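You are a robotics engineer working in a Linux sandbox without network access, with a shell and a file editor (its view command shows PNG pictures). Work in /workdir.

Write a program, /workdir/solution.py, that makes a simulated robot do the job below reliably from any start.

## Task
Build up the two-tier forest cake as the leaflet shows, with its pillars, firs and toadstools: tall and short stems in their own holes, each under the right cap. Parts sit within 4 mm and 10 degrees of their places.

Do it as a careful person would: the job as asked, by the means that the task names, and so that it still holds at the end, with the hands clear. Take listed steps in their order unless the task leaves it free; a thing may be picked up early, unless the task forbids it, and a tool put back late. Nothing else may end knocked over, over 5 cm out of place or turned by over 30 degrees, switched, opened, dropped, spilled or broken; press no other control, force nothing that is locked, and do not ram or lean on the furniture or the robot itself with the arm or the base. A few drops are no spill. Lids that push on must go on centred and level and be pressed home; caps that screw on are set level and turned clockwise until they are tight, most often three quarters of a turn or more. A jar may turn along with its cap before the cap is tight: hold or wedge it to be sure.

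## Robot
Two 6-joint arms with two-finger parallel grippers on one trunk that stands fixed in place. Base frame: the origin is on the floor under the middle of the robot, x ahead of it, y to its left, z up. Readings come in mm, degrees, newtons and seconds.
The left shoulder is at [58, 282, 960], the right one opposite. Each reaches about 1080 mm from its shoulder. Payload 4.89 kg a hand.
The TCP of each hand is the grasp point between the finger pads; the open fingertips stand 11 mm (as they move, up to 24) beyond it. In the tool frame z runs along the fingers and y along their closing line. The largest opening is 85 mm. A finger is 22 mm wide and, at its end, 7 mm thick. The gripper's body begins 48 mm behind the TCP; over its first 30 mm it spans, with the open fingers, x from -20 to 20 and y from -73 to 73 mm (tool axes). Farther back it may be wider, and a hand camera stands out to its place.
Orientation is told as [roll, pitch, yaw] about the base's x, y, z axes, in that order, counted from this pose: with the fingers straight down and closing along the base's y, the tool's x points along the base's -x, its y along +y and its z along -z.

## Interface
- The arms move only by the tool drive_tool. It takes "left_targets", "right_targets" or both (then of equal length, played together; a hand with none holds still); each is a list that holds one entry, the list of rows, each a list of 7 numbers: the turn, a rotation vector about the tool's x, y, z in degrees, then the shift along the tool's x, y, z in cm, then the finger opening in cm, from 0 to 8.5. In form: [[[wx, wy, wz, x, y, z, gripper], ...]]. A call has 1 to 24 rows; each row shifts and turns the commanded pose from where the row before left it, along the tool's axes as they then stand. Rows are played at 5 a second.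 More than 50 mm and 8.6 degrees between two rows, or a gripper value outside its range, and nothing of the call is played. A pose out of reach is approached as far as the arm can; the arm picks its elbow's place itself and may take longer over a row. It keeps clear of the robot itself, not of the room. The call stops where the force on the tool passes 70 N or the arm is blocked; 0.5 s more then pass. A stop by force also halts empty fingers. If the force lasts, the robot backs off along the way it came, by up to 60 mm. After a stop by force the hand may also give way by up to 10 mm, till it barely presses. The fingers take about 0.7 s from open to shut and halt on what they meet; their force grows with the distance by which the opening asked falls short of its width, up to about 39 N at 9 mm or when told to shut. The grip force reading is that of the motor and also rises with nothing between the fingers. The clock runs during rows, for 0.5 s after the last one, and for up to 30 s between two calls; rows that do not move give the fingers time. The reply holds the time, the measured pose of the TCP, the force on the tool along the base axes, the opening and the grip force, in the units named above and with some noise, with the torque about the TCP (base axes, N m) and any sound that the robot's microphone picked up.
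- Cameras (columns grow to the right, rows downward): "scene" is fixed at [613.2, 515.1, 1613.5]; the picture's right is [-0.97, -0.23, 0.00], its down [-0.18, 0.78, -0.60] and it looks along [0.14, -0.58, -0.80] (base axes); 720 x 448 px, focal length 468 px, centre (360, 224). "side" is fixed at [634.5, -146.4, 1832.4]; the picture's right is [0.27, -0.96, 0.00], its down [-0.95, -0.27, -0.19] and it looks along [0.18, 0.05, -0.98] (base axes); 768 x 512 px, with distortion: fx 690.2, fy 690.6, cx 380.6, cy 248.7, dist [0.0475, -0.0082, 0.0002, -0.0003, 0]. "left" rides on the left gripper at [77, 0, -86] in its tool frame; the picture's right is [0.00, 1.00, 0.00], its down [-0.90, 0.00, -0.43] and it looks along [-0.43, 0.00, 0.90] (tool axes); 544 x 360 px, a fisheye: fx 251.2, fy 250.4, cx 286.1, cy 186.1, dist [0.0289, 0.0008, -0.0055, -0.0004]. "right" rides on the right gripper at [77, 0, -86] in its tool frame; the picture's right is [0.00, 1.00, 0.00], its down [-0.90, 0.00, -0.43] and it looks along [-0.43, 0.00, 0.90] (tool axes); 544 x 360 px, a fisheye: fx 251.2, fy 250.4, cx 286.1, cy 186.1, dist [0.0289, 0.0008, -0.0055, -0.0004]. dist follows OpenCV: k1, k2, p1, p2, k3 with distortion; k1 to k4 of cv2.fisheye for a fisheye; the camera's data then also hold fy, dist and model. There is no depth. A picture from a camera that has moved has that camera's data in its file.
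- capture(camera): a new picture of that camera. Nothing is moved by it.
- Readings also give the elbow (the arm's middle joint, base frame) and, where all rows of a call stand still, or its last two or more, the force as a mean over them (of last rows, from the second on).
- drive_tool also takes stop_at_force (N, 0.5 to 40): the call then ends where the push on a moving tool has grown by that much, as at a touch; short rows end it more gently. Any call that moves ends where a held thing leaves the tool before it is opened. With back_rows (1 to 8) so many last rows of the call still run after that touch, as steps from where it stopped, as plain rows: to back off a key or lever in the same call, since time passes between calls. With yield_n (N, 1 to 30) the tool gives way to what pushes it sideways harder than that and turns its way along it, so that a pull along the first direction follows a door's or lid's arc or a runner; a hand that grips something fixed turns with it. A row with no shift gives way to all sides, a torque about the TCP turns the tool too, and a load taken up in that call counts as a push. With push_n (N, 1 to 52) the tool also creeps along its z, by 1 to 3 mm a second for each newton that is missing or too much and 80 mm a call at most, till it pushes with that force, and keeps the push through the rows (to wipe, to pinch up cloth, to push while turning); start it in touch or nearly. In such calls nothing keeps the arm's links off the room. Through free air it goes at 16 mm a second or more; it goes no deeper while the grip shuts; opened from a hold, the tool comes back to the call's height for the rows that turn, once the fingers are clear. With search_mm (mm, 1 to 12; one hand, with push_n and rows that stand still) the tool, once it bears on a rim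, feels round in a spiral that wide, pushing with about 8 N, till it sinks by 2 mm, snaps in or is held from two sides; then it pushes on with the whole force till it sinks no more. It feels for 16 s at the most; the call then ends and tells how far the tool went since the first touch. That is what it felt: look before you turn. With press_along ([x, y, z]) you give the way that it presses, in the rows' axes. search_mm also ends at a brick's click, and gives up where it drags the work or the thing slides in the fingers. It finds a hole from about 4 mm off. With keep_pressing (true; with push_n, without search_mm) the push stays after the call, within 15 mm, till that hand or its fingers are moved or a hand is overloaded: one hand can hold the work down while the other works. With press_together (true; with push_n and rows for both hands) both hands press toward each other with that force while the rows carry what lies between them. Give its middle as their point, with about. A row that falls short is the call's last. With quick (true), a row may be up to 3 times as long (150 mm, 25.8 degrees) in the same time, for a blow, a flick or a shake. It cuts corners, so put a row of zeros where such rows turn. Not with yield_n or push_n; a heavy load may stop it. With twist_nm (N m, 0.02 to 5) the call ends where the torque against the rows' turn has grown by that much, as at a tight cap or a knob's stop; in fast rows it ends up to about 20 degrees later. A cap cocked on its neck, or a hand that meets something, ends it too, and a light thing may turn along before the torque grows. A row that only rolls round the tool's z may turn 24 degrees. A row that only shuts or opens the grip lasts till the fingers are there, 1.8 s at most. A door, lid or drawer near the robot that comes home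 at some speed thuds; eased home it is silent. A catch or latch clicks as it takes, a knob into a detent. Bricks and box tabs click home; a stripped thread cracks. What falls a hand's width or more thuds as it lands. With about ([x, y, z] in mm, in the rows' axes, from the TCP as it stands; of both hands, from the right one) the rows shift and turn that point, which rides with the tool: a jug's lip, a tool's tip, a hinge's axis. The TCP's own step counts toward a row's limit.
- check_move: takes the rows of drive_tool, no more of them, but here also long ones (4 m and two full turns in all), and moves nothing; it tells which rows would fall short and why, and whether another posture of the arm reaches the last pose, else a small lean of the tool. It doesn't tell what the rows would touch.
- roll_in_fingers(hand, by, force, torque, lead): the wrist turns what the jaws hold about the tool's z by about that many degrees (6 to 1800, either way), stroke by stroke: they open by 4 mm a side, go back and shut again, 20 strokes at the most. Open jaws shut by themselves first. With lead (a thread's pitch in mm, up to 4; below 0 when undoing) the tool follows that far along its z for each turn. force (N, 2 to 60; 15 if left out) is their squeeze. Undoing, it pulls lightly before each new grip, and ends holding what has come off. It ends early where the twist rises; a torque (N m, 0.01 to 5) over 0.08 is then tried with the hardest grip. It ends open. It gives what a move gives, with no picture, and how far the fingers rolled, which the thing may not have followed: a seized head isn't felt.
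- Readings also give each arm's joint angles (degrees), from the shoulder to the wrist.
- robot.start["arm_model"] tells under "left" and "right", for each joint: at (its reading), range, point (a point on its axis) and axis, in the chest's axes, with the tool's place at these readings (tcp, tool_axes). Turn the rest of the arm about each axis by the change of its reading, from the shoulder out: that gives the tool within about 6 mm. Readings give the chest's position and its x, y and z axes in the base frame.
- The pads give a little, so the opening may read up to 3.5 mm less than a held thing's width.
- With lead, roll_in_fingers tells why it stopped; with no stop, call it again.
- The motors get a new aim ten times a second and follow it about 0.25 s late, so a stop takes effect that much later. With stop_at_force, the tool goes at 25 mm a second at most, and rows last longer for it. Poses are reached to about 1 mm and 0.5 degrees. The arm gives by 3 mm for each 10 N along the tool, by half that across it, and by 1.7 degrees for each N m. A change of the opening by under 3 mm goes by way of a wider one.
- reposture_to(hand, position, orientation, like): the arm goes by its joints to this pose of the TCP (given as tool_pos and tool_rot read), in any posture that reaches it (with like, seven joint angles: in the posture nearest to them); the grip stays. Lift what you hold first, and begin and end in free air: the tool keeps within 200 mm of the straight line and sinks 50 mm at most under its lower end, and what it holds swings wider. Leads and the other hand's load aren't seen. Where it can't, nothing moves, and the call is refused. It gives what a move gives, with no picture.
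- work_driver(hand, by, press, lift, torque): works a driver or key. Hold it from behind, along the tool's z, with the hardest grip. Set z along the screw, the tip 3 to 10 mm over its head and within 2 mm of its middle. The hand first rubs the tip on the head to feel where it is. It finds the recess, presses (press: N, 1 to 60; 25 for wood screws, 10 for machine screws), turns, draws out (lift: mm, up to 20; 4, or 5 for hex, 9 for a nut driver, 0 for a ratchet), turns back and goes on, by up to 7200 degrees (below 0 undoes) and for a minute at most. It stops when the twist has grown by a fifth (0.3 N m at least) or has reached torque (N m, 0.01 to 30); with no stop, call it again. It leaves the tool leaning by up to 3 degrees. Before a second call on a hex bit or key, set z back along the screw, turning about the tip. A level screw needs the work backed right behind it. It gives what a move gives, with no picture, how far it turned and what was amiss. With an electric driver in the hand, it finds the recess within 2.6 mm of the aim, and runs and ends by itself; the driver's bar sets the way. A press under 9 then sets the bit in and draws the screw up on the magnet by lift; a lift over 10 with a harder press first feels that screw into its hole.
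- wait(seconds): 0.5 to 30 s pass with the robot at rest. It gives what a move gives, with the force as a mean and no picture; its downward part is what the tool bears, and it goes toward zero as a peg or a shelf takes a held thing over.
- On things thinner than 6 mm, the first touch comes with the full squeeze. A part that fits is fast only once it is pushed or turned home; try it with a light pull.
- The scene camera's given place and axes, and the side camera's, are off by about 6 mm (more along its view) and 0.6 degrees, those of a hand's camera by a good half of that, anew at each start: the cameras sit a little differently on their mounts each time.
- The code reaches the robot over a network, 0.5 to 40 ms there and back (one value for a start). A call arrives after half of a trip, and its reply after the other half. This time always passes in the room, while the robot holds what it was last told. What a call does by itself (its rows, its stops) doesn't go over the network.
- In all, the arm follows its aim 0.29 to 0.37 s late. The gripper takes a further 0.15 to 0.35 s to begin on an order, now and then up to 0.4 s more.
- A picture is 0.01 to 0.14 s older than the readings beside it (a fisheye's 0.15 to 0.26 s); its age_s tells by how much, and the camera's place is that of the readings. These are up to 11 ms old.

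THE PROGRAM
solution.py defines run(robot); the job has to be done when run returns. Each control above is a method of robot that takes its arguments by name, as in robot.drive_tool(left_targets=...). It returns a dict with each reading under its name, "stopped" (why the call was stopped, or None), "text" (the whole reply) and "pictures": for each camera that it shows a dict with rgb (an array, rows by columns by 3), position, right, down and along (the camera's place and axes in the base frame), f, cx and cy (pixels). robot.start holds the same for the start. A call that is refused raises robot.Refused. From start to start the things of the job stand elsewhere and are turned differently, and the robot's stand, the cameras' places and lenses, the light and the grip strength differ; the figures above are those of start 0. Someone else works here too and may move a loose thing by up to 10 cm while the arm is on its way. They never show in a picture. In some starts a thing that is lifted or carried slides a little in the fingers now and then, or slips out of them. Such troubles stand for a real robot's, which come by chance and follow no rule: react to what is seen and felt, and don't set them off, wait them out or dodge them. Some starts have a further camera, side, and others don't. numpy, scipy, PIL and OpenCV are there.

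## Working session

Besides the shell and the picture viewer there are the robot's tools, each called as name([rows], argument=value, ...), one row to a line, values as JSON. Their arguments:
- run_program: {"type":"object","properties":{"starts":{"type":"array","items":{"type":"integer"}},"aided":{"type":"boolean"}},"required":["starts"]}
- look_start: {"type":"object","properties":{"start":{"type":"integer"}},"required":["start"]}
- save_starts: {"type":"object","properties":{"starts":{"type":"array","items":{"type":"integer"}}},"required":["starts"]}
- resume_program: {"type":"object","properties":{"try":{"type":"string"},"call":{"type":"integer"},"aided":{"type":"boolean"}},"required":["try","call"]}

Start 0 reads:
clock: 0.0
left_tool_pos: [595.6, 276.6, 1046.0]
left_tool_rot: [0.0, 0.0, 0.0]
left_force: [-0.7, 0.0, -0.6]
left_torque: [0.02, -0.03, 0.02]
left_opening: 85.2
left_grip_force: 0.0
left_joint angles: [1.0, 7.7, 0.0, 96.1, 103.8, 90.0, 1.0]
left_elbow: [116.4, 410.5, 1380.8]
right_tool_pos: [572.2, -299.7, 1112.5]
right_tool_rot: [0.0, 0.0, -0.1]
right_force: [0.5, 1.1, 0.6]
right_torque: [-0.02, 0.01, 0.0]
right_opening: 85.1
right_grip_force: 0.1
right_joint angles: [-1.5, 2.4, 0.0, 92.0, 94.4, 90.0, -1.5]
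right_elbow: [77.0, -418.0, 1385.5]
chest position: [0.1, 0.0, 960.1]
chest axes: [[1.0, -0.0004, 0.0], [0.0004, 1.0, 0.0], [0.0, 0.0, 1.0]]
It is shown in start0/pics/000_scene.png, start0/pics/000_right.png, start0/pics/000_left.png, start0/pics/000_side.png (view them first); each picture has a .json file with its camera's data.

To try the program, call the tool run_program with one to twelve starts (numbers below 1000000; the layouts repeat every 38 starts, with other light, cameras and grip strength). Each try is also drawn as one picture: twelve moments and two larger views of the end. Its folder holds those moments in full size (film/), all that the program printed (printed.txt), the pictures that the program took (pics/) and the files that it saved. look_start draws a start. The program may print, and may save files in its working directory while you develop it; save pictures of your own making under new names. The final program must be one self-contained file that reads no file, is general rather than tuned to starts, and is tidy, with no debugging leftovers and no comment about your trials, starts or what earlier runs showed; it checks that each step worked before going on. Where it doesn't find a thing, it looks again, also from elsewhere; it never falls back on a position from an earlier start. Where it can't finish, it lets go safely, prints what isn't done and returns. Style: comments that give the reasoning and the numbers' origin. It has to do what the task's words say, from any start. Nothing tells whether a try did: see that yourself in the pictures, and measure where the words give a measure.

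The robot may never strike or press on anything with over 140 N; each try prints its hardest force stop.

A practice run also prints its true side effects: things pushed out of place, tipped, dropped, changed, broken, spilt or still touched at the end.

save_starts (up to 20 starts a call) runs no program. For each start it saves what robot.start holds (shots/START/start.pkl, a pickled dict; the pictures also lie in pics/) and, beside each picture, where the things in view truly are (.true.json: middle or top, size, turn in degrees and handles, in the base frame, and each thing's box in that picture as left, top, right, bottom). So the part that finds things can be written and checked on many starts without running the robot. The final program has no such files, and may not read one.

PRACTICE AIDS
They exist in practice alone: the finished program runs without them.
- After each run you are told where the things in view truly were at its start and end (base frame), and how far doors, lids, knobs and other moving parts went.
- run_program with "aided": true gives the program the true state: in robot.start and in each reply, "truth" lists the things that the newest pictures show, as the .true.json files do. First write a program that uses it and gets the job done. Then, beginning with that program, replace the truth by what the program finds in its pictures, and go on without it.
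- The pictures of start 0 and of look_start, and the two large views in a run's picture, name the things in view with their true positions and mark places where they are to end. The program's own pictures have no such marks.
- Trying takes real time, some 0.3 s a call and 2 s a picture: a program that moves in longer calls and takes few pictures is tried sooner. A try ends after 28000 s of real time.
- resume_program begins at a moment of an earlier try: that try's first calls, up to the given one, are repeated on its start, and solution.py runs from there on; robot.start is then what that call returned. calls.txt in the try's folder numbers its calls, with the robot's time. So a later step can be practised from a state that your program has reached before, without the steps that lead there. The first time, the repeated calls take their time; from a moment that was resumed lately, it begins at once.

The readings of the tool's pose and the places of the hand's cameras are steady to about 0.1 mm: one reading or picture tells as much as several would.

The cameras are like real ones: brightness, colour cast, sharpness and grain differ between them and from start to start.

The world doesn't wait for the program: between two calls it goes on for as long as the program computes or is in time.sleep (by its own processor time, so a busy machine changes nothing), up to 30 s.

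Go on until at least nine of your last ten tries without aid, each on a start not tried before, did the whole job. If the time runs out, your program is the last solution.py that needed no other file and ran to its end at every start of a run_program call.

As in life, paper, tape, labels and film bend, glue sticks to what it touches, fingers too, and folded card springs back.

```bash
cd /workdir; ls -laR . | head -60; cat start0/pics/*.json; nproc; free -g; python3 -c "import cv2, scipy, numpy; print(cv2.__version__, scipy.__version__, numpy.__version__)"
```

```text
.:
total 16
drwxr-xr-x  4 agent agent 4096 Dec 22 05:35 .
drwxr-xr-x 22 root  root  4096 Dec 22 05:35 ..
drwxr-xr-x  2 agent agent 4096 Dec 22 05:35 pics
drwxr-xr-x  3 agent agent 4096 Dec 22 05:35 start0

./pics:
total 8
drwxr-xr-x 2 agent agent 4096 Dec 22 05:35 .
drwxr-xr-x 4 agent agent 4096 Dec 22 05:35 ..

./start0:
total 12
drwxr-xr-x 3 agent agent 4096 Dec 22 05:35 .
drwxr-xr-x 4 agent agent 4096 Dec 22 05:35 ..
drwxr-xr-x 2 agent agent 4096 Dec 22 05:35 pics

./start0/pics:
total 1512
drwxr-xr-x 2 agent agent   4096 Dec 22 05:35 .
drwxr-xr-x 3 agent agent   4096 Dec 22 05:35 ..
-rw-r--r-- 1 agent agent    270 Jan  1  1970 000_left.json
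-rw-r--r-- 1 agent agent 262914 Jan  1  1970 000_left.png
-rw-r--r-- 1 agent agent    271 Jan  1  1970 000_right.json
-rw-r--r-- 1 agent agent 268999 Jan  1  1970 000_right.png
-rw-r--r-- 1 agent agent    196 Jan  1  1970 000_scene.json
-rw-r--r-- 1 agent agent 472635 Jan  1  1970 000_scene.png
-rw-r--r-- 1 agent agent    274 Jan  1  1970 000_side.json
-rw-r--r-- 1 agent agent 508188 Jan  1  1970 000_side.png
{"position": [517.9, 276.1, 1132.9], "right": [-0.0009, 1.0, -0.0006], "down": [0.902, 0.0011, 0.4319], "along": [0.4319, -0.0003, -0.902], "f": 251.2, "cx": 286.1, "cy": 186.1, "fy": 250.4, "dist": [0.0289, 0.0008, -0.0055, -0.0004], "model": "fisheye", "age_s": 0.204}{"position": [496.2, -300.2, 1198.9], "right": [-0.0007, 1.0, -0.0006], "down": [0.902, 0.0009, 0.4317], "along": [0.4317, -0.0002, -0.902], "f": 251.2, "cx": 286.1, "cy": 186.1, "fy": 250.4, "dist": [0.0289, 0.0008, -0.0055, -0.0004], "model": "fisheye", "age_s": 0.217}{"position": [613.2, 515.1, 1613.5], "right": [-0.9733, -0.2293, 0.0], "down": [-0.1839, 0.7805, -0.5975], "along": [0.137, -0.5816, -0.8019], "f": 468.4, "cx": 360.0, "cy": 224.0, "age_s": 0.044}{"position": [634.5, -146.4, 1832.4], "right": [0.2714, -0.9625, 0.0], "down": [-0.9453, -0.2666, -0.1878], "along": [0.1807, 0.051, -0.9822], "f": 690.2, "cx": 380.6, "cy": 248.7, "fy": 690.6, "dist": [0.0475, -0.0082, 0.0002, -0.0003, 0], "model": "radial", "age_s": 0.05}2
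               total        used        free      shared  buff/cache   available
Mem:               3           0           3           0           0           3
Swap:              0           0           0
4.12.0 1.16.1 2.3.5
```

View /workdir/start0/pics/000_scene.png

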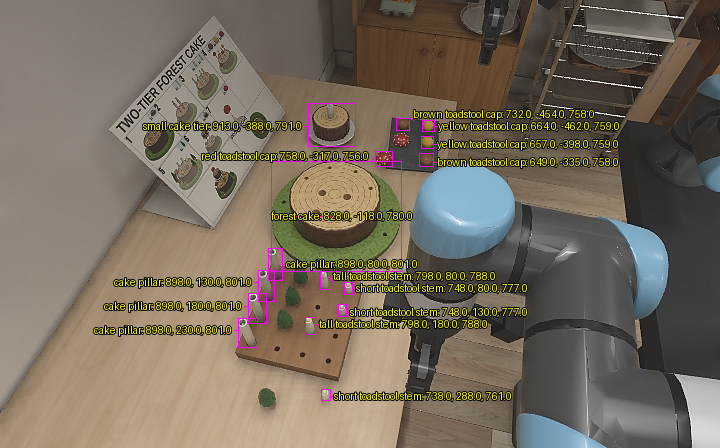

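View /workdir/start0/pics/000_side.png

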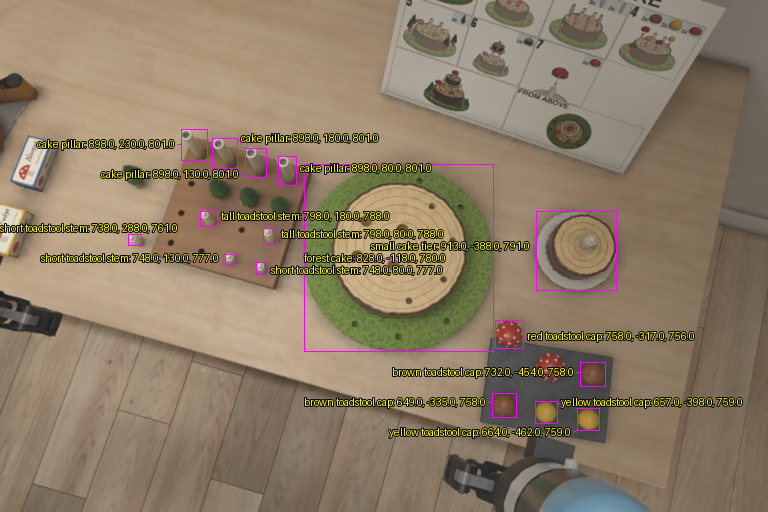

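View /workdir/start0/pics/000_left.png

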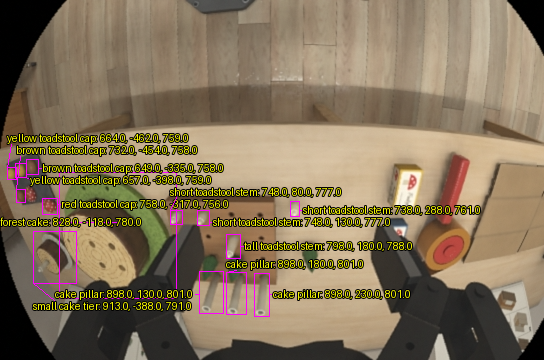

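View /workdir/start0/pics/000_right.png

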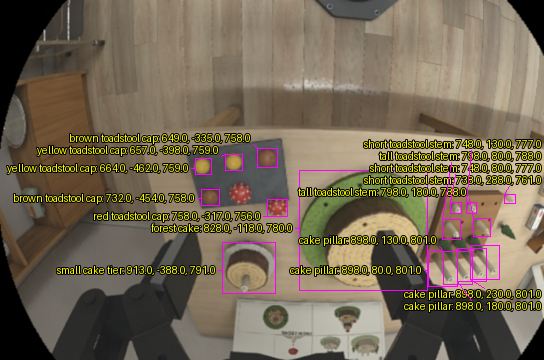

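save_starts(starts=[0,1,2,3,4,5,6,7,8,9,10,11,12,13,14,15,16,17,18,19])

```text
shots/0: start.pkl, pics/000_scene.true.json, pics/000_right.true.json, pics/000_left.true.json, pics/000_side.true.json
shots/1: start.pkl, pics/000_scene.true.json, pics/000_right.true.json, pics/000_left.true.json, pics/000_side.true.json
shots/2: start.pkl, pics/000_scene.true.json, pics/000_right.true.json, pics/000_left.true.json, pics/000_side.true.json
shots/3: start.pkl, pics/000_scene.true.json, pics/000_right.true.json, pics/000_left.true.json, pics/000_side.true.json
shots/4: start.pkl, pics/000_scene.true.json, pics/000_right.true.json, pics/000_left.true.json, pics/000_side.true.json
shots/5: start.pkl, pics/000_scene.true.json, pics/000_right.true.json, pics/000_left.true.json, pics/000_side.true.json
shots/6: start.pkl, pics/000_scene.true.json, pics/000_right.true.json, pics/000_left.true.json, pics/000_side.true.json
shots/7: start.pkl, pics/000_scene.true.json, pics/000_right.true.json, pics/000_left.true.json, pics/000_side.true.json
shots/8: start.pkl, pics/000_scene.true.json, pics/000_right.true.json, pics/000_left.true.json, pics/000_side.true.json
shots/9: start.pkl, pics/000_scene.true.json, pics/000_right.true.json, pics/000_left.true.json, pics/000_side.true.json
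shots/10: start.pkl, pics/000_scene.true.json, pics/000_right.true.json, pics/000_left.true.json, pics/000_side.true.json
shots/11: start.pkl, pics/000_scene.true.json, pics/000_right.true.json, pics/000_left.true.json, pics/000_side.true.json
shots/12: start.pkl, pics/000_scene.true.json, pics/000_right.true.json, pics/000_left.true.json, pics/000_side.true.json
shots/13: start.pkl, pics/000_scene.true.json, pics/000_right.true.json, pics/000_left.true.json, pics/000_side.true.json
shots/14: start.pkl, pics/000_scene.true.json, pics/000_right.true.json, pics/000_left.true.json, pics/000_side.true.json
shots/15: start.pkl, pics/000_scene.true.json, pics/000_right.true.json, pics/000_left.true.json, pics/000_side.true.json
shots/16: start.pkl, pics/000_scene.true.json, pics/000_right.true.json, pics/000_left.true.json, pics/000_side.true.json
shots/17: start.pkl, pics/000_scene.true.json, pics/000_right.true.json, pics/000_left.true.json, pics/000_side.true.json
shots/18: start.pkl, pics/000_scene.true.json, pics/000_right.true.json, pics/000_left.true.json, pics/000_side.true.json
shots/19: start.pkl, pics/000_scene.true.json, pics/000_right.true.json, pics/000_left.true.json, pics/000_side.true.json
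```

save_starts(starts=[20,21,22,23,24,25,26,27,28,29,30,31,32,33,34,35,36,37])

```text
shots/20: start.pkl, pics/000_scene.true.json, pics/000_right.true.json, pics/000_left.true.json, pics/000_side.true.json
shots/21: start.pkl, pics/000_scene.true.json, pics/000_right.true.json, pics/000_left.true.json, pics/000_side.true.json
shots/22: start.pkl, pics/000_scene.true.json, pics/000_right.true.json, pics/000_left.true.json, pics/000_side.true.json
shots/23: start.pkl, pics/000_scene.true.json, pics/000_right.true.json, pics/000_left.true.json, pics/000_side.true.json
shots/24: start.pkl, pics/000_scene.true.json, pics/000_right.true.json, pics/000_left.true.json, pics/000_side.true.json
shots/25: start.pkl, pics/000_scene.true.json, pics/000_right.true.json, pics/000_left.true.json, pics/000_side.true.json
shots/26: start.pkl, pics/000_scene.true.json, pics/000_right.true.json, pics/000_left.true.json, pics/000_side.true.json
shots/27: start.pkl, pics/000_scene.true.json, pics/000_right.true.json, pics/000_left.true.json, pics/000_side.true.json
shots/28: start.pkl, pics/000_scene.true.json, pics/000_right.true.json, pics/000_left.true.json, pics/000_side.true.json
shots/29: start.pkl, pics/000_scene.true.json, pics/000_right.true.json, pics/000_left.true.json, pics/000_side.true.json
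shots/30: start.pkl, pics/000_scene.true.json, pics/000_right.true.json, pics/000_left.true.json, pics/000_side.true.json
shots/31: start.pkl, pics/000_scene.true.json, pics/000_right.true.json, pics/000_left.true.json, pics/000_side.true.json
shots/32: start.pkl, pics/000_scene.true.json, pics/000_right.true.json, pics/000_left.true.json, pics/000_side.true.json
shots/33: start.pkl, pics/000_scene.true.json, pics/000_right.true.json, pics/000_left.true.json, pics/000_side.true.json
shots/34: start.pkl, pics/000_scene.true.json, pics/000_right.true.json, pics/000_left.true.json, pics/000_side.true.json
shots/35: start.pkl, pics/000_scene.true.json, pics/000_right.true.json, pics/000_left.true.json, pics/000_side.true.json
shots/36: start.pkl, pics/000_scene.true.json, pics/000_right.true.json, pics/000_left.true.json, pics/000_side.true.json
shots/37: start.pkl, pics/000_scene.true.json, pics/000_right.true.json, pics/000_left.true.json, pics/000_side.true.json
```

```bash
cd /workdir; ls shots/0 shots/0/pics; cat shots/0/pics/000_scene.true.json; echo; python3 -c "
import pickle
s=pickle.load(open('shots/0/start.pkl','rb'))
for k,v in s.items():
    if k=='pictures':
        for c,p in v.items(): print(c,{a:(b if a!='rgb' else b.shape) for a,b in p.items()})
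    else: print(k,repr(v))
"; pip list 2>/dev/null | head -50
```

```text
shots/0:
pics
start.pkl

shots/0/pics:
000_left.json
000_left.png
000_left.true.json
000_right.json
000_right.png
000_right.true.json
000_scene.json
000_scene.png
000_scene.true.json
000_side.json
000_side.png
000_side.true.json
{"time_s": 0.0, "things": [{"name": "forest cake", "centre": [828.0, -118.0, 780.0], "size": [300.0, 300.0, 81.0], "yaw": 2.0, "tilt": 0, "foot_top_z": [740.0, 821.0], "box": [271, 161, 401, 271]}, {"name": "cake pillar", "centre": [898.0, 230.0, 801.0], "size": [16.0, 16.0, 115.0], "yaw": -90.0, "tilt": 0, "foot_top_z": [744.0, 859.0], "box": [238, 318, 257, 347]}, {"name": "cake pillar", "centre": [898.0, 180.0, 801.0], "size": [16.0, 16.0, 115.0], "yaw": -90.0, "tilt": 0, "foot_top_z": [744.0, 859.0], "box": [248, 293, 266, 323]}, {"name": "cake pillar", "centre": [898.0, 130.0, 801.0], "size": [16.0, 16.0, 115.0], "yaw": -90.0, "tilt": 0, "foot_top_z": [744.0, 859.0], "box": [258, 270, 274, 301]}, {"name": "cake pillar", "centre": [898.0, 80.0, 801.0], "size": [16.0, 16.0, 115.0], "yaw": -90.0, "tilt": 0, "foot_top_z": [744.0, 859.0], "box": [268, 248, 282, 280]}, {"name": "small cake tier", "centre": [913.0, -388.0, 791.0], "size": [126.0, 126.0, 102.0], "yaw": 65.0, "tilt": 0, "foot_top_z": [740.0, 842.0], "box": [308, 103, 355, 146]}, {"name": "tall toadstool stem", "centre": [798.0, 180.0, 788.0], "size": [18.0, 18.0, 65.0], "yaw": -90.0, "tilt": 0, "foot_top_z": [756.0, 821.0], "box": [305, 317, 315, 334]}, {"name": "red toadstool cap", "centre": [758.0, -317.0, 756.0], "size": [42.0, 42.0, 21.0], "yaw": 76.0, "tilt": 16, "foot_top_z": [738.0, 773.0], "box": [375, 151, 392, 166]}, {"name": "short toadstool stem", "centre": [738.0, 288.0, 761.0], "size": [16.0, 16.0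, 42.0], "yaw": -96.0, "tilt": 0, "foot_top_z": [740.0, 782.0], "box": [321, 389, 330, 400]}, {"name": "yellow toadstool cap", "centre": [657.0, -398.0, 759.0], "size": [31.0, 31.0, 22.0], "yaw": -83.0, "tilt": 0, "foot_top_z": [748.0, 770.0], "box": [421, 136, 433, 148]}, {"name": "short toadstool stem", "centre": [748.0, 80.0, 777.0], "size": [16.0, 16.0, 42.0], "yaw": -90.0, "tilt": 0, "foot_top_z": [756.0, 798.0], "box": [344, 282, 352, 294]}, {"name": "brown toadstool cap", "centre": [732.0, -454.0, 758.0], "size": [35.0, 35.0, 20.0], "yaw": -83.0, "tilt": 0, "foot_top_z": [748.0, 768.0], "box": [396, 118, 409, 130]}, {"name": "tall toadstool stem", "centre": [798.0, 80.0, 788.0], "size": [18.0, 18.0, 65.0], "yaw": -90.0, "tilt": 0, "foot_top_z": [756.0, 821.0], "box": [320, 271, 329, 289]}, {"name": "yellow toadstool cap", "centre": [664.0, -462.0, 759.0], "size": [31.0, 31.0, 22.0], "yaw": -83.0, "tilt": 0, "foot_top_z": [748.0, 770.0], "box": [422, 120, 434, 131]}, {"name": "short toadstool stem", "centre": [748.0, 130.0, 777.0], "size": [16.0, 16.0, 42.0], "yaw": -90.0, "tilt": 0, "foot_top_z": [756.0, 798.0], "box": [338, 304, 346, 316]}, {"name": "brown toadstool cap", "centre": [649.0, -335.0, 758.0], "size": [35.0, 35.0, 20.0], "yaw": -83.0, "tilt": 0, "foot_top_z": [748.0, 768.0], "box": [419, 153, 433, 166]}]}
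stopped None
text 'clock: 0.0\nleft_tool_pos: [595.6, 276.6, 1046.0]\nleft_tool_rot: [0.0, 0.0, 0.0]\nleft_force: [-0.7, 0.0, -0.6]\nleft_torque: [0.02, -0.03, 0.02]\nleft_opening: 85.2\nleft_grip_force: 0.0\nleft_joint angles: [1.0, 7.7, 0.0, 96.1, 103.8, 90.0, 1.0]\nleft_elbow: [116.4, 410.5, 1380.8]\nright_tool_pos: [572.2, -299.7, 1112.5]\nright_tool_rot: [0.0, 0.0, -0.1]\nright_force: [0.5, 1.1, 0.6]\nright_torque: [-0.02, 0.01, 0.0]\nright_opening: 85.1\nright_grip_force: 0.1\nright_joint angles: [-1.5, 2.4, 0.0, 92.0, 94.4, 90.0, -1.5]\nright_elbow: [77.0, -418.0, 1385.5]\nchest position: [0.1, 0.0, 960.1]\nchest axes: [[1.0, -0.0004, 0.0], [0.0004, 1.0, 0.0], [0.0, 0.0, 1.0]]'
clock 0.0
left_tool_pos [595.6, 276.6, 1046.0]
left_tool_rot [0.0, 0.0, 0.0]
left_force [-0.7, 0.0, -0.6]
left_torque [0.02, -0.03, 0.02]
left_opening 85.2
left_grip_force 0.0
left_joint angles [1.0, 7.7, 0.0, 96.1, 103.8, 90.0, 1.0]
left_elbow [116.4, 410.5, 1380.8]
right_tool_pos [572.2, -299.7, 1112.5]
right_tool_rot [0.0, 0.0, -0.1]
right_force [0.5, 1.1, 0.6]
right_torque [-0.02, 0.01, 0.0]
right_opening 85.1
right_grip_force 0.1
right_joint angles [-1.5, 2.4, 0.0, 92.0, 94.4, 90.0, -1.5]
right_elbow [77.0, -418.0, 1385.5]
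chest position [0.1, 0.0, 960.1]
chest axes [[1.0, -0.0004, 0.0], [0.0004, 1.0, 0.0], [0.0, 0.0, 1.0]]
scene {'position': array([ 613.2,  515.1, 1613.5]), 'right': array([-0.9733, -0.2293,  0.    ]), 'down': array([-0.1839,  0.7805, -0.5975]), 'along': array([ 0.137 , -0.5816, -0.8019]), 'f': 468.4, 'cx': 360.0, 'cy': 224.0, 'age_s': 0.044, 'rgb': (448, 720, 3)}
right {'position': array([ 496.2, -300.2, 1198.9]), 'right': array([-7.e-04,  1.e+00, -6.e-04]), 'down': array([9.020e-01, 9.000e-04, 4.317e-01]), 'along': array([ 4.317e-01, -2.000e-04, -9.020e-01]), 'f': 251.2, 'cx': 286.1, 'cy': 186.1, 'fy': 250.4, 'dist': array([ 0.0289,  0.0008, -0.0055, -0.0004]), 'model': 'fisheye', 'age_s': 0.217, 'rgb': (360, 544, 3)}
left {'position': array([ 517.9,  276.1, 1132.9]), 'right': array([-9.e-04,  1.e+00, -6.e-04]), 'down': array([0.902 , 0.0011, 0.4319]), 'along': array([ 4.319e-01, -3.000e-04, -9.020e-01]), 'f': 251.2, 'cx': 286.1, 'cy': 186.1, 'fy': 250.4, 'dist': array([ 0.0289,  0.0008, -0.0055, -0.0004]), 'model': 'fisheye', 'age_s': 0.204, 'rgb': (360, 544, 3)}
side {'position': array([ 634.5, -146.4, 1832.4]), 'right': array([ 0.2714, -0.9625,  0.    ]), 'down': array([-0.9453, -0.2666, -0.1878]), 'along': array([ 0.1807,  0.051 , -0.9822]), 'f': 690.2, 'cx': 380.6, 'cy': 248.7, 'fy': 690.6, 'dist': array([ 0.0475, -0.0082,  0.0002, -0.0003,  0.    ]), 'model': 'radial', 'age_s': 0.05, 'rgb': (512, 768, 3)}
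arm_model {'left': {'at': [0.97, 7.68, 0.0, 96.07, 103.76, 89.98, 0.96], 'range': [[-170.0, 170.0], [-95.0, 112.0], [0.0, 0.0], [2.0, 164.0], [-66.0, 273.0], [-170.0, 170.0], [-175.0, 175.0]], 'point': [[60.0, 420.0, 0.0], [57.7, 282.0, 0.0], [57.7, 282.0, 0.0], [116.7, 412.0, 421.2], [497.4, 405.6, 328.1], [495.2, 278.6, 328.1], [595.2, 276.9, 228.1]], 'axis': [[0.0, 0.0, -1.0], [0.017, 0.9999, 0.0], [0.0, 0.0, 0.0], [0.017, 0.9999, 0.0], [-0.017, -0.9999, 0.0], [0.9999, -0.017, 0.0003], [-0.0003, 0.0003, 1.0]], 'slides': [False, False, False, False, False, False, False], 'tcp': [595.3, 276.8, 86.0], 'tool_axes': [[-1.0, 0.0002, -0.0003], [0.0002, 1.0, -0.0003], [0.0003, -0.0003, -1.0]]}, 'right': {'at': [-1.51, 2.44, 0.0, 91.96, 94.41, 90.0, -1.48], 'range': [[-170.0, 170.0], [-95.0, 112.0], [0.0, 0.0], [2.0, 164.0], [-66.0, 273.0], [-170.0, 170.0], [-175.0, 175.0]], 'point': [[60.0, -420.0, 0.0], [63.6, -282.1, 0.0], [63.6, -282.1, 0.0], [78.3, -413.5, 424.6], [469.0, -423.8, 394.5], [472.3, -296.8, 394.5], [572.3, -299.4, 294.6]], 'axis': [[0.0, 0.0, 1.0], [0.0263, 0.9997, 0.0], [0.0, 0.0, 0.0], [0.0263, 0.9997, 0.0], [-0.0263, -0.9997, 0.0], [-0.9997, 0.0263, -0.0001], [0.0001, -0.0001, -1.0]], 'slides': [False, False, False, False, False, False, False], 'tcp': [572.3, -299.4, 152.5], 'tool_axes': [[-1.0, 0.0005, -0.0001], [0.0005, 1.0, -0.0001], [0.0001, -0.0001, -1.0]]}}
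```

```bash
cd /workdir; mkdir -p dev v; cat > dev/common.py <<'E'
import pickle, json, glob, numpy as np, cv2
def load(s):
    return pickle.load(open(f'/workdir/shots/{s}/start.pkl','rb'))
def truth(s):
    out=[]
    for f in sorted(glob.glob(f'/workdir/shots/{s}/pics/*.true.json')):
        for t in json.load(open(f))['things']:
            if not any(o['name']==t['name'] and o['centre']==t['centre'] for o in out): out.append(t)
    return out
def save(name,rgb,scale=1):
    if scale!=1: rgb=cv2.resize(rgb,None,fx=scale,fy=scale,interpolation=cv2.INTER_CUBIC)
    cv2.imwrite('/workdir/v/'+name+'.png',rgb[...,::-1] if rgb.ndim==3 else rgb)
E
cd dev; python3 -c "
from common import *
for s in range(38):
    st=load(s);T=truth(s)
    print(s,[(c,p['rgb'].shape[:2],round(p['f']),p.get('model'),) for c,p in st['pictures'].items()], st['left_tool_pos'],st['right_tool_pos'],st['chest position'])
for s in range(4):
    T=truth(s)
    print(s)
    for t in sorted(T,key=lambda t:t['name']): print('  ',{k:v for k,v in t.items() if k!='box'})
st=load(0)
save('a',st['pictures']['scene']['rgb'],2)
save('b',st['pictures']['side']['rgb'],2)
"; pip list 2>/dev/null | head -50; which gcc g++ cc
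```

```text
0 [('scene', (448, 720), 468, None), ('right', (360, 544), 251, 'fisheye'), ('left', (360, 544), 251, 'fisheye'), ('side', (512, 768), 690, 'radial')] [595.6, 276.6, 1046.0] [572.2, -299.7, 1112.5] [0.1, 0.0, 960.1]
1 [('scene', (448, 720), 422, None), ('right', (360, 544), 251, 'fisheye'), ('left', (360, 544), 251, 'fisheye'), ('side', (512, 768), 576, 'radial')] [579.0, 335.5, 1105.4] [665.4, -229.0, 1020.7] [-0.1, 0.1, 959.9]
2 [('scene', (448, 720), 452, None), ('right', (360, 544), 251, 'fisheye'), ('left', (360, 544), 251, 'fisheye'), ('side', (512, 768), 525, 'radial')] [570.9, 231.5, 1015.2] [686.8, -301.1, 1063.5] [0.0, 0.1, 960.0]
3 [('scene', (448, 720), 410, None), ('right', (360, 544), 251, 'fisheye'), ('left', (360, 544), 251, 'fisheye'), ('side', (512, 768), 456, 'radial')] [608.9, 235.5, 1039.8] [615.2, -338.7, 1059.3] [0.2, -0.1, 959.9]
4 [('scene', (448, 720), 615, None), ('right', (360, 544), 251, 'fisheye'), ('left', (360, 544), 251, 'fisheye'), ('side', (512, 768), 550, 'radial')] [489.2, 273.7, 1061.8] [647.2, -182.3, 1005.2] [0.0, 0.1, 960.0]
5 [('scene', (448, 720), 410, None), ('right', (360, 544), 251, 'fisheye'), ('left', (360, 544), 251, 'fisheye'), ('side', (512, 768), 698, 'radial')] [603.0, 312.2, 1070.0] [592.6, -200.6, 1110.4] [-0.1, 0.2, 960.1]
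6 [('scene', (448, 720), 615, None), ('right', (360, 544), 251, 'fisheye'), ('left', (360, 544), 251, 'fisheye'), ('side', (512, 768), 694, 'radial')] [628.3, 175.4, 1055.1] [623.2, -275.0, 1099.1] [0.2, -0.1, 960.1]
7 [('scene', (448, 720), 448, None), ('right', (360, 544), 251, 'fisheye'), ('left', (360, 544), 251, 'fisheye'), ('side', (512, 768), 560, 'radial')] [596.4, 255.1, 1028.1] [606.8, -251.5, 1065.3] [0.0, 0.2, 960.1]
8 [('scene', (448, 720), 615, None), ('right', (360, 544), 251, 'fisheye'), ('left', (360, 544), 251, 'fisheye'), ('side', (512, 768), 548, 'radial')] [592.3, 194.0, 1059.0] [526.1, -193.1, 1076.3] [-0.0, -0.0, 959.9]
9 [('scene', (448, 720), 468, None), ('right', (360, 544), 251, 'fisheye'), ('left', (360, 544), 251, 'fisheye'), ('side', (512, 768), 547, 'radial')] [539.7, 152.3, 1011.3] [668.7, -444.6, 1056.1] [-0.0, -0.0, 960.1]
10 [('scene', (448, 720), 466, None), ('right', (360, 544), 251, 'fisheye'), ('left', (360, 544), 251, 'fisheye'), ('side', (512, 768), 698, 'radial')] [578.1, 345.7, 1042.7] [549.8, -108.9, 1083.0] [-0.1, -0.1, 959.9]
11 [('scene', (448, 720), 615, None), ('right', (360, 544), 251, 'fisheye'), ('left', (360, 544), 251, 'fisheye'), ('side', (512, 768), 698, 'radial')] [562.2, 376.3, 1098.6] [591.6, -194.5, 1038.8] [0.1, -0.0, 959.9]
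12 [('scene', (448, 720), 438, None), ('right', (360, 544), 251, 'fisheye'), ('left', (360, 544), 251, 'fisheye'), ('side', (512, 768), 698, 'radial')] [636.7, 178.7, 1071.7] [631.9, -365.5, 1027.1] [0.1, -0.1, 959.9]
13 [('scene', (448, 720), 512, None), ('right', (360, 544), 251, 'fisheye'), ('left', (360, 544), 251, 'fisheye'), ('side', (512, 768), 541, 'radial')] [668.6, 228.4, 1022.5] [694.5, -278.6, 1044.9] [0.2, 0.0, 960.0]
14 [('scene', (448, 720), 448, None), ('right', (360, 544), 251, 'fisheye'), ('left', (360, 544), 251, 'fisheye'), ('side', (512, 768), 660, 'radial')] [572.1, 294.7, 1055.5] [517.1, -215.8, 1093.8] [-0.1, 0.2, 960.0]
15 [('scene', (448, 720), 442, None), ('right', (360, 544), 251, 'fisheye'), ('left', (360, 544), 251, 'fisheye'), ('side', (512, 768), 451, 'radial')] [641.2, 410.3, 1101.2] [550.5, -106.0, 1044.2] [0.0, -0.1, 960.1]
16 [('scene', (448, 720), 517, None), ('right', (360, 544), 251, 'fisheye'), ('left', (360, 544), 251, 'fisheye'), ('side', (512, 768), 657, 'radial')] [582.1, 274.6, 1080.3] [654.5, -245.0, 1007.1] [-0.0, -0.1, 959.9]
17 [('scene', (448, 720), 464, None), ('right', (360, 544), 251, 'fisheye'), ('left', (360, 544), 251, 'fisheye'), ('side', (512, 768), 698, 'radial')] [565.2, 274.2, 1083.8] [551.4, -101.3, 1077.4] [-0.0, 0.0, 960.1]
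18 [('scene', (448, 720), 615, None), ('right', (360, 544), 251, 'fisheye'), ('left', (360, 544), 251, 'fisheye'), ('side', (512, 768), 613, 'radial')] [576.5, 214.9, 1051.2] [538.4, -155.5, 1075.1] [0.0, -0.1, 959.9]
19 [('scene', (448, 720), 615, None), ('right', (360, 544), 251, 'fisheye'), ('left', (360, 544), 251, 'fisheye'), ('side', (512, 768), 543, 'radial')] [697.3, 332.7, 1033.3] [584.1, -237.3, 1043.0] [-0.0, 0.0, 960.1]
20 [('scene', (448, 720), 437, None), ('right', (360, 544), 251, 'fisheye'), ('left', (360, 544), 251, 'fisheye'), ('side', (512, 768), 578, 'radial')] [601.5, 344.3, 1096.6] [636.9, -261.0, 1004.6] [-0.1, 0.0, 959.9]
21 [('scene', (448, 720), 441, None), ('right', (360, 544), 251, 'fisheye'), ('left', (360, 544), 251, 'fisheye'), ('side', (512, 768), 447, 'radial')] [503.6, 245.7, 1107.6] [525.5, -194.6, 1097.3] [0.1, 0.1, 960.0]
22 [('scene', (448, 720), 615, None), ('right', (360, 544), 251, 'fisheye'), ('left', (360, 544), 251, 'fisheye'), ('side', (512, 768), 698, 'radial')] [389.8, 605.6, 1039.7] [518.5, -212.7, 1067.9] [-0.0, 0.1, 960.1]
23 [('scene', (448, 720), 492, None), ('right', (360, 544), 251, 'fisheye'), ('left', (360, 544), 251, 'fisheye'), ('side', (512, 768), 475, 'radial')] [515.5, 219.9, 1113.6] [548.5, -280.6, 1047.6] [0.0, 0.2, 959.8]
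24 [('scene', (448, 720), 474, None), ('right', (360, 544), 251, 'fisheye'), ('left', (360, 544), 251, 'fisheye'), ('side', (512, 768), 574, 'radial')] [620.6, 302.5, 1042.7] [667.3, -381.7, 1058.5] [0.2, -0.0, 960.2]
25 [('scene', (448, 720), 440, None), ('right', (360, 544), 251, 'fisheye'), ('left', (360, 544), 251, 'fisheye'), ('side', (512, 768), 546, 'radial')] [489.5, 370.6, 1029.0] [551.7, -98.3, 1100.3] [-0.1, -0.0, 959.9]
26 [('scene', (448, 720), 500, None), ('right', (360, 544), 251, 'fisheye'), ('left', (360, 544), 251, 'fisheye'), ('side', (512, 768), 691, 'radial')] [545.5, 129.3, 1041.6] [660.3, -368.8, 1061.1] [-0.0, -0.1, 960.0]
27 [('scene', (448, 720), 479, None), ('right', (360, 544), 251, 'fisheye'), ('left', (360, 544), 251, 'fisheye'), ('side', (512, 768), 675, 'radial')] [681.9, 321.6, 1076.4] [547.3, -121.2, 1062.3] [-0.2, 0.0, 960.1]
28 [('scene', (448, 720), 421, None), ('right', (360, 544), 251, 'fisheye'), ('left', (360, 544), 251, 'fisheye'), ('side', (512, 768), 595, 'radial')] [637.2, 365.5, 1110.8] [633.0, -223.1, 1067.0] [0.0, -0.1, 959.9]
29 [('scene', (448, 720), 482, None), ('right', (360, 544), 251, 'fisheye'), ('left', (360, 544), 251, 'fisheye'), ('side', (512, 768), 569, 'radial')] [527.7, 189.1, 1043.2] [514.7, -221.9, 1106.2] [-0.0, -0.1, 959.8]
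30 [('scene', (448, 720), 615, None), ('right', (360, 544), 251, 'fisheye'), ('left', (360, 544), 251, 'fisheye'), ('side', (512, 768), 506, 'radial')] [633.1, 227.5, 1070.3] [574.9, -218.3, 1061.3] [0.0, -0.1, 959.9]
31 [('scene', (448, 720), 615, None), ('right', (360, 544), 251, 'fisheye'), ('left', (360, 544), 251, 'fisheye'), ('side', (512, 768), 624, 'radial')] [704.2, 314.1, 1034.6] [519.2, -211.1, 1008.1] [-0.1, 0.1, 960.1]
32 [('scene', (448, 720), 615, None), ('right', (360, 544), 251, 'fisheye'), ('left', (360, 544), 251, 'fisheye'), ('side', (512, 768), 623, 'radial')] [648.3, 351.1, 1070.1] [717.1, -319.8, 1009.7] [0.1, 0.0, 960.1]
33 [('scene', (448, 720), 427, None), ('right', (360, 544), 251, 'fisheye'), ('left', (360, 544), 251, 'fisheye'), ('side', (512, 768), 559, 'radial')] [567.7, 268.8, 1102.7] [537.8, -258.2, 1046.8] [-0.1, -0.1, 959.9]
34 [('scene', (448, 720), 441, None), ('right', (360, 544), 251, 'fisheye'), ('left', (360, 544), 251, 'fisheye'), ('side', (512, 768), 651, 'radial')] [633.4, 271.2, 1091.5] [552.1, -276.3, 1084.0] [-0.1, -0.0, 960.0]
35 [('scene', (448, 720), 442, None), ('right', (360, 544), 251, 'fisheye'), ('left', (360, 544), 251, 'fisheye'), ('side', (512, 768), 698, 'radial')] [691.1, 363.5, 1027.2] [578.1, -227.5, 1013.5] [-0.1, 0.0, 959.8]
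36 [('scene', (448, 720), 495, None), ('right', (360, 544), 251, 'fisheye'), ('left', (360, 544), 251, 'fisheye'), ('side', (512, 768), 648, 'radial')] [583.8, 365.2, 1041.2] [617.5, -249.9, 1027.0] [-0.0, -0.2, 960.0]
37 [('scene', (448, 720), 445, None), ('right', (360, 544), 251, 'fisheye'), ('left', (360, 544), 251, 'fisheye'), ('side', (512, 768), 641, 'radial')] [609.0, 360.6, 1019.5] [570.1, -216.4, 1034.4] [0.1, -0.0, 960.0]
0
   {'name': 'brown toadstool cap', 'centre': [732.0, -454.0, 758.0], 'size': [35.0, 35.0, 20.0], 'yaw': -83.0, 'tilt': 0, 'foot_top_z': [748.0, 768.0]}
   {'name': 'brown toadstool cap', 'centre': [649.0, -335.0, 758.0], 'size': [35.0, 35.0, 20.0], 'yaw': -83.0, 'tilt': 0, 'foot_top_z': [748.0, 768.0]}
   {'name': 'cake pillar', 'centre': [898.0, 230.0, 801.0], 'size': [16.0, 16.0, 115.0], 'yaw': -90.0, 'tilt': 0, 'foot_top_z': [744.0, 859.0]}
   {'name': 'cake pillar', 'centre': [898.0, 180.0, 801.0], 'size': [16.0, 16.0, 115.0], 'yaw': -90.0, 'tilt': 0, 'foot_top_z': [744.0, 859.0]}
   {'name': 'cake pillar', 'centre': [898.0, 130.0, 801.0], 'size': [16.0, 16.0, 115.0], 'yaw': -90.0, 'tilt': 0, 'foot_top_z': [744.0, 859.0]}
   {'name': 'cake pillar', 'centre': [898.0, 80.0, 801.0], 'size': [16.0, 16.0, 115.0], 'yaw': -90.0, 'tilt': 0, 'foot_top_z': [744.0, 859.0]}
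   {'name': 'forest cake', 'centre': [828.0, -118.0, 780.0], 'size': [300.0, 300.0, 81.0], 'yaw': 2.0, 'tilt': 0, 'foot_top_z': [740.0, 821.0]}
   {'name': 'red toadstool cap', 'centre': [758.0, -317.0, 756.0], 'size': [42.0, 42.0, 21.0], 'yaw': 76.0, 'tilt': 16, 'foot_top_z': [738.0, 773.0]}
   {'name': 'short toadstool stem', 'centre': [738.0, 288.0, 761.0], 'size': [16.0, 16.0, 42.0], 'yaw': -96.0, 'tilt': 0, 'foot_top_z': [740.0, 782.0]}
   {'name': 'short toadstool stem', 'centre': [748.0, 80.0, 777.0], 'size': [16.0, 16.0, 42.0], 'yaw': -90.0, 'tilt': 0, 'foot_top_z': [756.0, 798.0]}
   {'name': 'short toadstool stem', 'centre': [748.0, 130.0, 777.0], 'size': [16.0, 16.0, 42.0], 'yaw': -90.0, 'tilt': 0, 'foot_top_z': [756.0, 798.0]}
   {'name': 'small cake tier', 'centre': [913.0, -388.0, 791.0], 'size': [126.0, 126.0, 102.0], 'yaw': 65.0, 'tilt': 0, 'foot_top_z': [740.0, 842.0]}
   {'name': 'tall toadstool stem', 'centre': [798.0, 180.0, 788.0], 'size': [18.0, 18.0, 65.0], 'yaw': -90.0, 'tilt': 0, 'foot_top_z': [756.0, 821.0]}
   {'name': 'tall toadstool stem', 'centre': [798.0, 80.0, 788.0], 'size': [18.0, 18.0, 65.0], 'yaw': -90.0, 'tilt': 0, 'foot_top_z': [756.0, 821.0]}
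   {'name': 'yellow toadstool cap', 'centre': [657.0, -398.0, 759.0], 'size': [31.0, 31.0, 22.0], 'yaw': -83.0, 'tilt': 0, 'foot_top_z': [748.0, 770.0]}
   {'name': 'yellow toadstool cap', 'centre': [664.0, -462.0, 759.0], 'size': [31.0, 31.0, 22.0], 'yaw': -83.0, 'tilt': 0, 'foot_top_z': [748.0, 770.0]}
1
   {'name': 'brown toadstool cap', 'centre': [758.0, -334.0, 758.0], 'size': [35.0, 35.0, 20.0], 'yaw': -107.0, 'tilt': 0, 'foot_top_z': [748.0, 768.0]}
   {'name': 'brown toadstool cap', 'centre': [730.0, -192.0, 758.0], 'size': [35.0, 35.0, 20.0], 'yaw': -107.0, 'tilt': 0, 'foot_top_z': [748.0, 768.0]}
   {'name': 'cake pillar', 'centre': [983.0, 358.0, 801.0], 'size': [16.0, 16.0, 115.0], 'yaw': -114.0, 'tilt': 0, 'foot_top_z': [744.0, 859.0]}
   {'name': 'cake pillar', 'centre': [963.0, 312.0, 801.0], 'size': [16.0, 16.0, 115.0], 'yaw': -114.0, 'tilt': 0, 'foot_top_z': [744.0, 859.0]}
   {'name': 'cake pillar', 'centre': [943.0, 266.0, 801.0], 'size': [16.0, 16.0, 115.0], 'yaw': -114.0, 'tilt': 0, 'foot_top_z': [744.0, 859.0]}
   {'name': 'cake pillar', 'centre': [923.0, 220.0, 801.0], 'size': [16.0, 16.0, 115.0], 'yaw': -114.0, 'tilt': 0, 'foot_top_z': [744.0, 859.0]}
   {'name': 'forest cake', 'centre': [813.0, 15.0, 780.0], 'size': [300.0, 300.0, 81.0], 'yaw': -90.0, 'tilt': 0, 'foot_top_z': [740.0, 821.0]}
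   {'name': 'red toadstool cap', 'centre': [795.0, -211.0, 758.0], 'size': [42.0, 42.0, 21.0], 'yaw': -107.0, 'tilt': 0, 'foot_top_z': [748.0, 769.0]}
   {'name': 'short toadstool stem', 'centre': [857.0, 451.0, 761.0], 'size': [16.0, 16.0, 42.0], 'yaw': -45.0, 'tilt': 0, 'foot_top_z': [740.0, 782.0]}
   {'name': 'short toadstool stem', 'centre': [750.0, 289.0, 761.0], 'size': [16.0, 16.0, 42.0], 'yaw': -28.0, 'tilt': 0, 'foot_top_z': [740.0, 782.0]}
   {'name': 'short toadstool stem', 'centre': [706.0, 291.0, 761.0], 'size': [16.0, 16.0, 42.0], 'yaw': 27.0, 'tilt': 0, 'foot_top_z': [740.0, 782.0]}
   {'name': 'small cake tier', 'centre': [971.0, -255.0, 791.0], 'size': [126.0, 126.0, 102.0], 'yaw': 32.0, 'tilt': 0, 'foot_top_z': [740.0, 842.0]}
   {'name': 'tall toadstool stem', 'centre': [872.0, 352.0, 788.0], 'size': [18.0, 18.0, 65.0], 'yaw': -114.0, 'tilt': 0, 'foot_top_z': [756.0, 821.0]}
   {'name': 'tall toadstool stem', 'centre': [795.0, 233.0, 772.0], 'size': [18.0, 18.0, 65.0], 'yaw': -158.0, 'tilt': 0, 'foot_top_z': [740.0, 805.0]}
   {'name': 'yellow toadstool cap', 'centre': [712.0, -253.0, 759.0], 'size': [31.0, 31.0, 22.0], 'yaw': -107.0, 'tilt': 0, 'foot_top_z': [748.0, 770.0]}
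   {'name': 'yellow toadstool cap', 'centre': [693.0, -314.0, 759.0], 'size': [31.0, 31.0, 22.0], 'yaw': -107.0, 'tilt': 0, 'foot_top_z': [748.0, 770.0]}
2
   {'name': 'brown toadstool cap', 'centre': [741.0, -440.0, 758.0], 'size': [35.0, 35.0, 20.0], 'yaw': -86.0, 'tilt': 0, 'foot_top_z': [748.0, 768.0]}
   {'name': 'brown toadstool cap', 'centre': [665.0, -317.0, 758.0], 'size': [35.0, 35.0, 20.0], 'yaw': -86.0, 'tilt': 0, 'foot_top_z': [748.0, 768.0]}
   {'name': 'cake pillar', 'centre': [898.0, 280.0, 801.0], 'size': [16.0, 16.0, 115.0], 'yaw': -90.0, 'tilt': 0, 'foot_top_z': [744.0, 859.0]}
   {'name': 'cake pillar', 'centre': [898.0, 230.0, 801.0], 'size': [16.0, 16.0, 115.0], 'yaw': -90.0, 'tilt': 0, 'foot_top_z': [744.0, 859.0]}
   {'name': 'cake pillar', 'centre': [898.0, 180.0, 801.0], 'size': [16.0, 16.0, 115.0], 'yaw': -90.0, 'tilt': 0, 'foot_top_z': [744.0, 859.0]}
   {'name': 'cake pillar', 'centre': [898.0, 130.0, 801.0], 'size': [16.0, 16.0, 115.0], 'yaw': -90.0, 'tilt': 0, 'foot_top_z': [744.0, 859.0]}
   {'name': 'forest cake', 'centre': [807.0, -75.0, 780.0], 'size': [300.0, 300.0, 81.0], 'yaw': -94.0, 'tilt': 0, 'foot_top_z': [740.0, 821.0]}
   {'name': 'red toadstool cap', 'centre': [733.0, -312.0, 758.0], 'size': [42.0, 42.0, 21.0], 'yaw': -86.0, 'tilt': 0, 'foot_top_z': [748.0, 769.0]}
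   {'name': 'short toadstool stem', 'centre': [767.0, 356.0, 761.0], 'size': [16.0, 16.0, 42.0], 'yaw': 164.0, 'tilt': 0, 'foot_top_z': [740.0, 782.0]}
   {'name': 'short toadstool stem', 'centre': [705.0, 134.0, 761.0], 'size': [16.0, 16.0, 42.0], 'yaw': -27.0, 'tilt': 0, 'foot_top_z': [740.0, 782.0]}
   {'name': 'short toadstool stem', 'centre': [714.0, 188.0, 761.0], 'size': [16.0, 16.0, 42.0], 'yaw': -41.0, 'tilt': 0, 'foot_top_z': [740.0, 782.0]}
   {'name': 'small cake tier', 'centre': [877.0, -361.0, 791.0], 'size': [126.0, 126.0, 102.0], 'yaw': -170.0, 'tilt': 0, 'foot_top_z': [740.0, 842.0]}
   {'name': 'tall toadstool stem', 'centre': [798.0, 230.0, 788.0], 'size': [18.0, 18.0, 65.0], 'yaw': -90.0, 'tilt': 0, 'foot_top_z': [756.0, 821.0]}
   {'name': 'tall toadstool stem', 'centre': [798.0, 130.0, 788.0], 'size': [18.0, 18.0, 65.0], 'yaw': -90.0, 'tilt': 0, 'foot_top_z': [756.0, 821.0]}
   {'name': 'yellow toadstool cap', 'centre': [669.0, -381.0, 759.0], 'size': [31.0, 31.0, 22.0], 'yaw': -86.0, 'tilt': 0, 'foot_top_z': [748.0, 770.0]}
   {'name': 'yellow toadstool cap', 'centre': [673.0, -445.0, 759.0], 'size': [31.0, 31.0, 22.0], 'yaw': -86.0, 'tilt': 0, 'foot_top_z': [748.0, 770.0]}
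3
   {'name': 'brown toadstool cap', 'centre': [847.0, -546.0, 758.0], 'size': [35.0, 35.0, 20.0], 'yaw': 117.0, 'tilt': 0, 'foot_top_z': [748.0, 768.0]}
   {'name': 'brown toadstool cap', 'centre': [744.0, -397.0, 758.0], 'size': [35.0, 35.0, 20.0], 'yaw': 69.0, 'tilt': 0, 'foot_top_z': [748.0, 768.0]}
   {'name': 'cake pillar', 'centre': [932.0, 274.0, 801.0], 'size': [16.0, 16.0, 115.0], 'yaw': -77.0, 'tilt': 0, 'foot_top_z': [744.0, 859.0]}
   {'name': 'cake pillar', 'centre': [943.0, 226.0, 801.0], 'size': [16.0, 16.0, 115.0], 'yaw': -77.0, 'tilt': 0, 'foot_top_z': [744.0, 859.0]}
   {'name': 'cake pillar', 'centre': [955.0, 177.0, 801.0], 'size': [16.0, 16.0, 115.0], 'yaw': -77.0, 'tilt': 0, 'foot_top_z': [744.0, 859.0]}
   {'name': 'cake pillar', 'centre': [966.0, 128.0, 801.0], 'size': [16.0, 16.0, 115.0], 'yaw': -77.0, 'tilt': 0, 'foot_top_z': [744.0, 859.0]}
   {'name': 'forest cake', 'centre': [866.0, -148.0, 780.0], 'size': [300.0, 300.0, 81.0], 'yaw': -93.0, 'tilt': 0, 'foot_top_z': [740.0, 821.0]}
   {'name': 'red toadstool cap', 'centre': [833.0, -405.0, 758.0], 'size': [42.0, 42.0, 21.0], 'yaw': -91.0, 'tilt': 0, 'foot_top_z': [748.0, 769.0]}
   {'name': 'short toadstool stem', 'centre': [774.0, 277.0, 761.0], 'size': [16.0, 16.0, 42.0], 'yaw': -131.0, 'tilt': 0, 'foot_top_z': [740.0, 782.0]}
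   {'name': 'short toadstool stem', 'centre': [793.0, 51.0, 761.0], 'size': [16.0, 16.0, 42.0], 'yaw': -158.0, 'tilt': 0, 'foot_top_z': [740.0, 782.0]}
   {'name': 'short toadstool stem', 'centre': [809.0, 143.0, 777.0], 'size': [16.0, 16.0, 42.0], 'yaw': -77.0, 'tilt': 0, 'foot_top_z': [756.0, 798.0]}
   {'name': 'small cake tier', 'centre': [1015.0, -402.0, 791.0], 'size': [126.0, 126.0, 102.0], 'yaw': -81.0, 'tilt': 0, 'foot_top_z': [740.0, 842.0]}
   {'name': 'tall toadstool stem', 'centre': [846.0, 203.0, 788.0], 'size': [18.0, 18.0, 65.0], 'yaw': -77.0, 'tilt': 0, 'foot_top_z': [756.0, 821.0]}
   {'name': 'tall toadstool stem', 'centre': [883.0, 41.0, 748.0], 'size': [18.0, 18.0, 65.0], 'yaw': -167.0, 'tilt': 94, 'foot_top_z': [734.0, 761.0]}
   {'name': 'yellow toadstool cap', 'centre': [765.0, -469.0, 759.0], 'size': [31.0, 31.0, 22.0], 'yaw': -91.0, 'tilt': 0, 'foot_top_z': [748.0, 770.0]}
   {'name': 'yellow toadstool cap', 'centre': [752.0, -559.0, 759.0], 'size': [31.0, 31.0, 22.0], 'yaw': 65.0, 'tilt': 0, 'foot_top_z': [748.0, 770.0]}which: no gcc in (/usr/local/sbin:/usr/local/bin:/usr/sbin:/usr/bin:/sbin:/bin)
which: no g++ in (/usr/local/sbin:/usr/local/bin:/usr/sbin:/usr/bin:/sbin:/bin)
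which: no cc in (/usr/local/sbin:/usr/local/bin:/usr/sbin:/usr/bin:/sbin:/bin)
```

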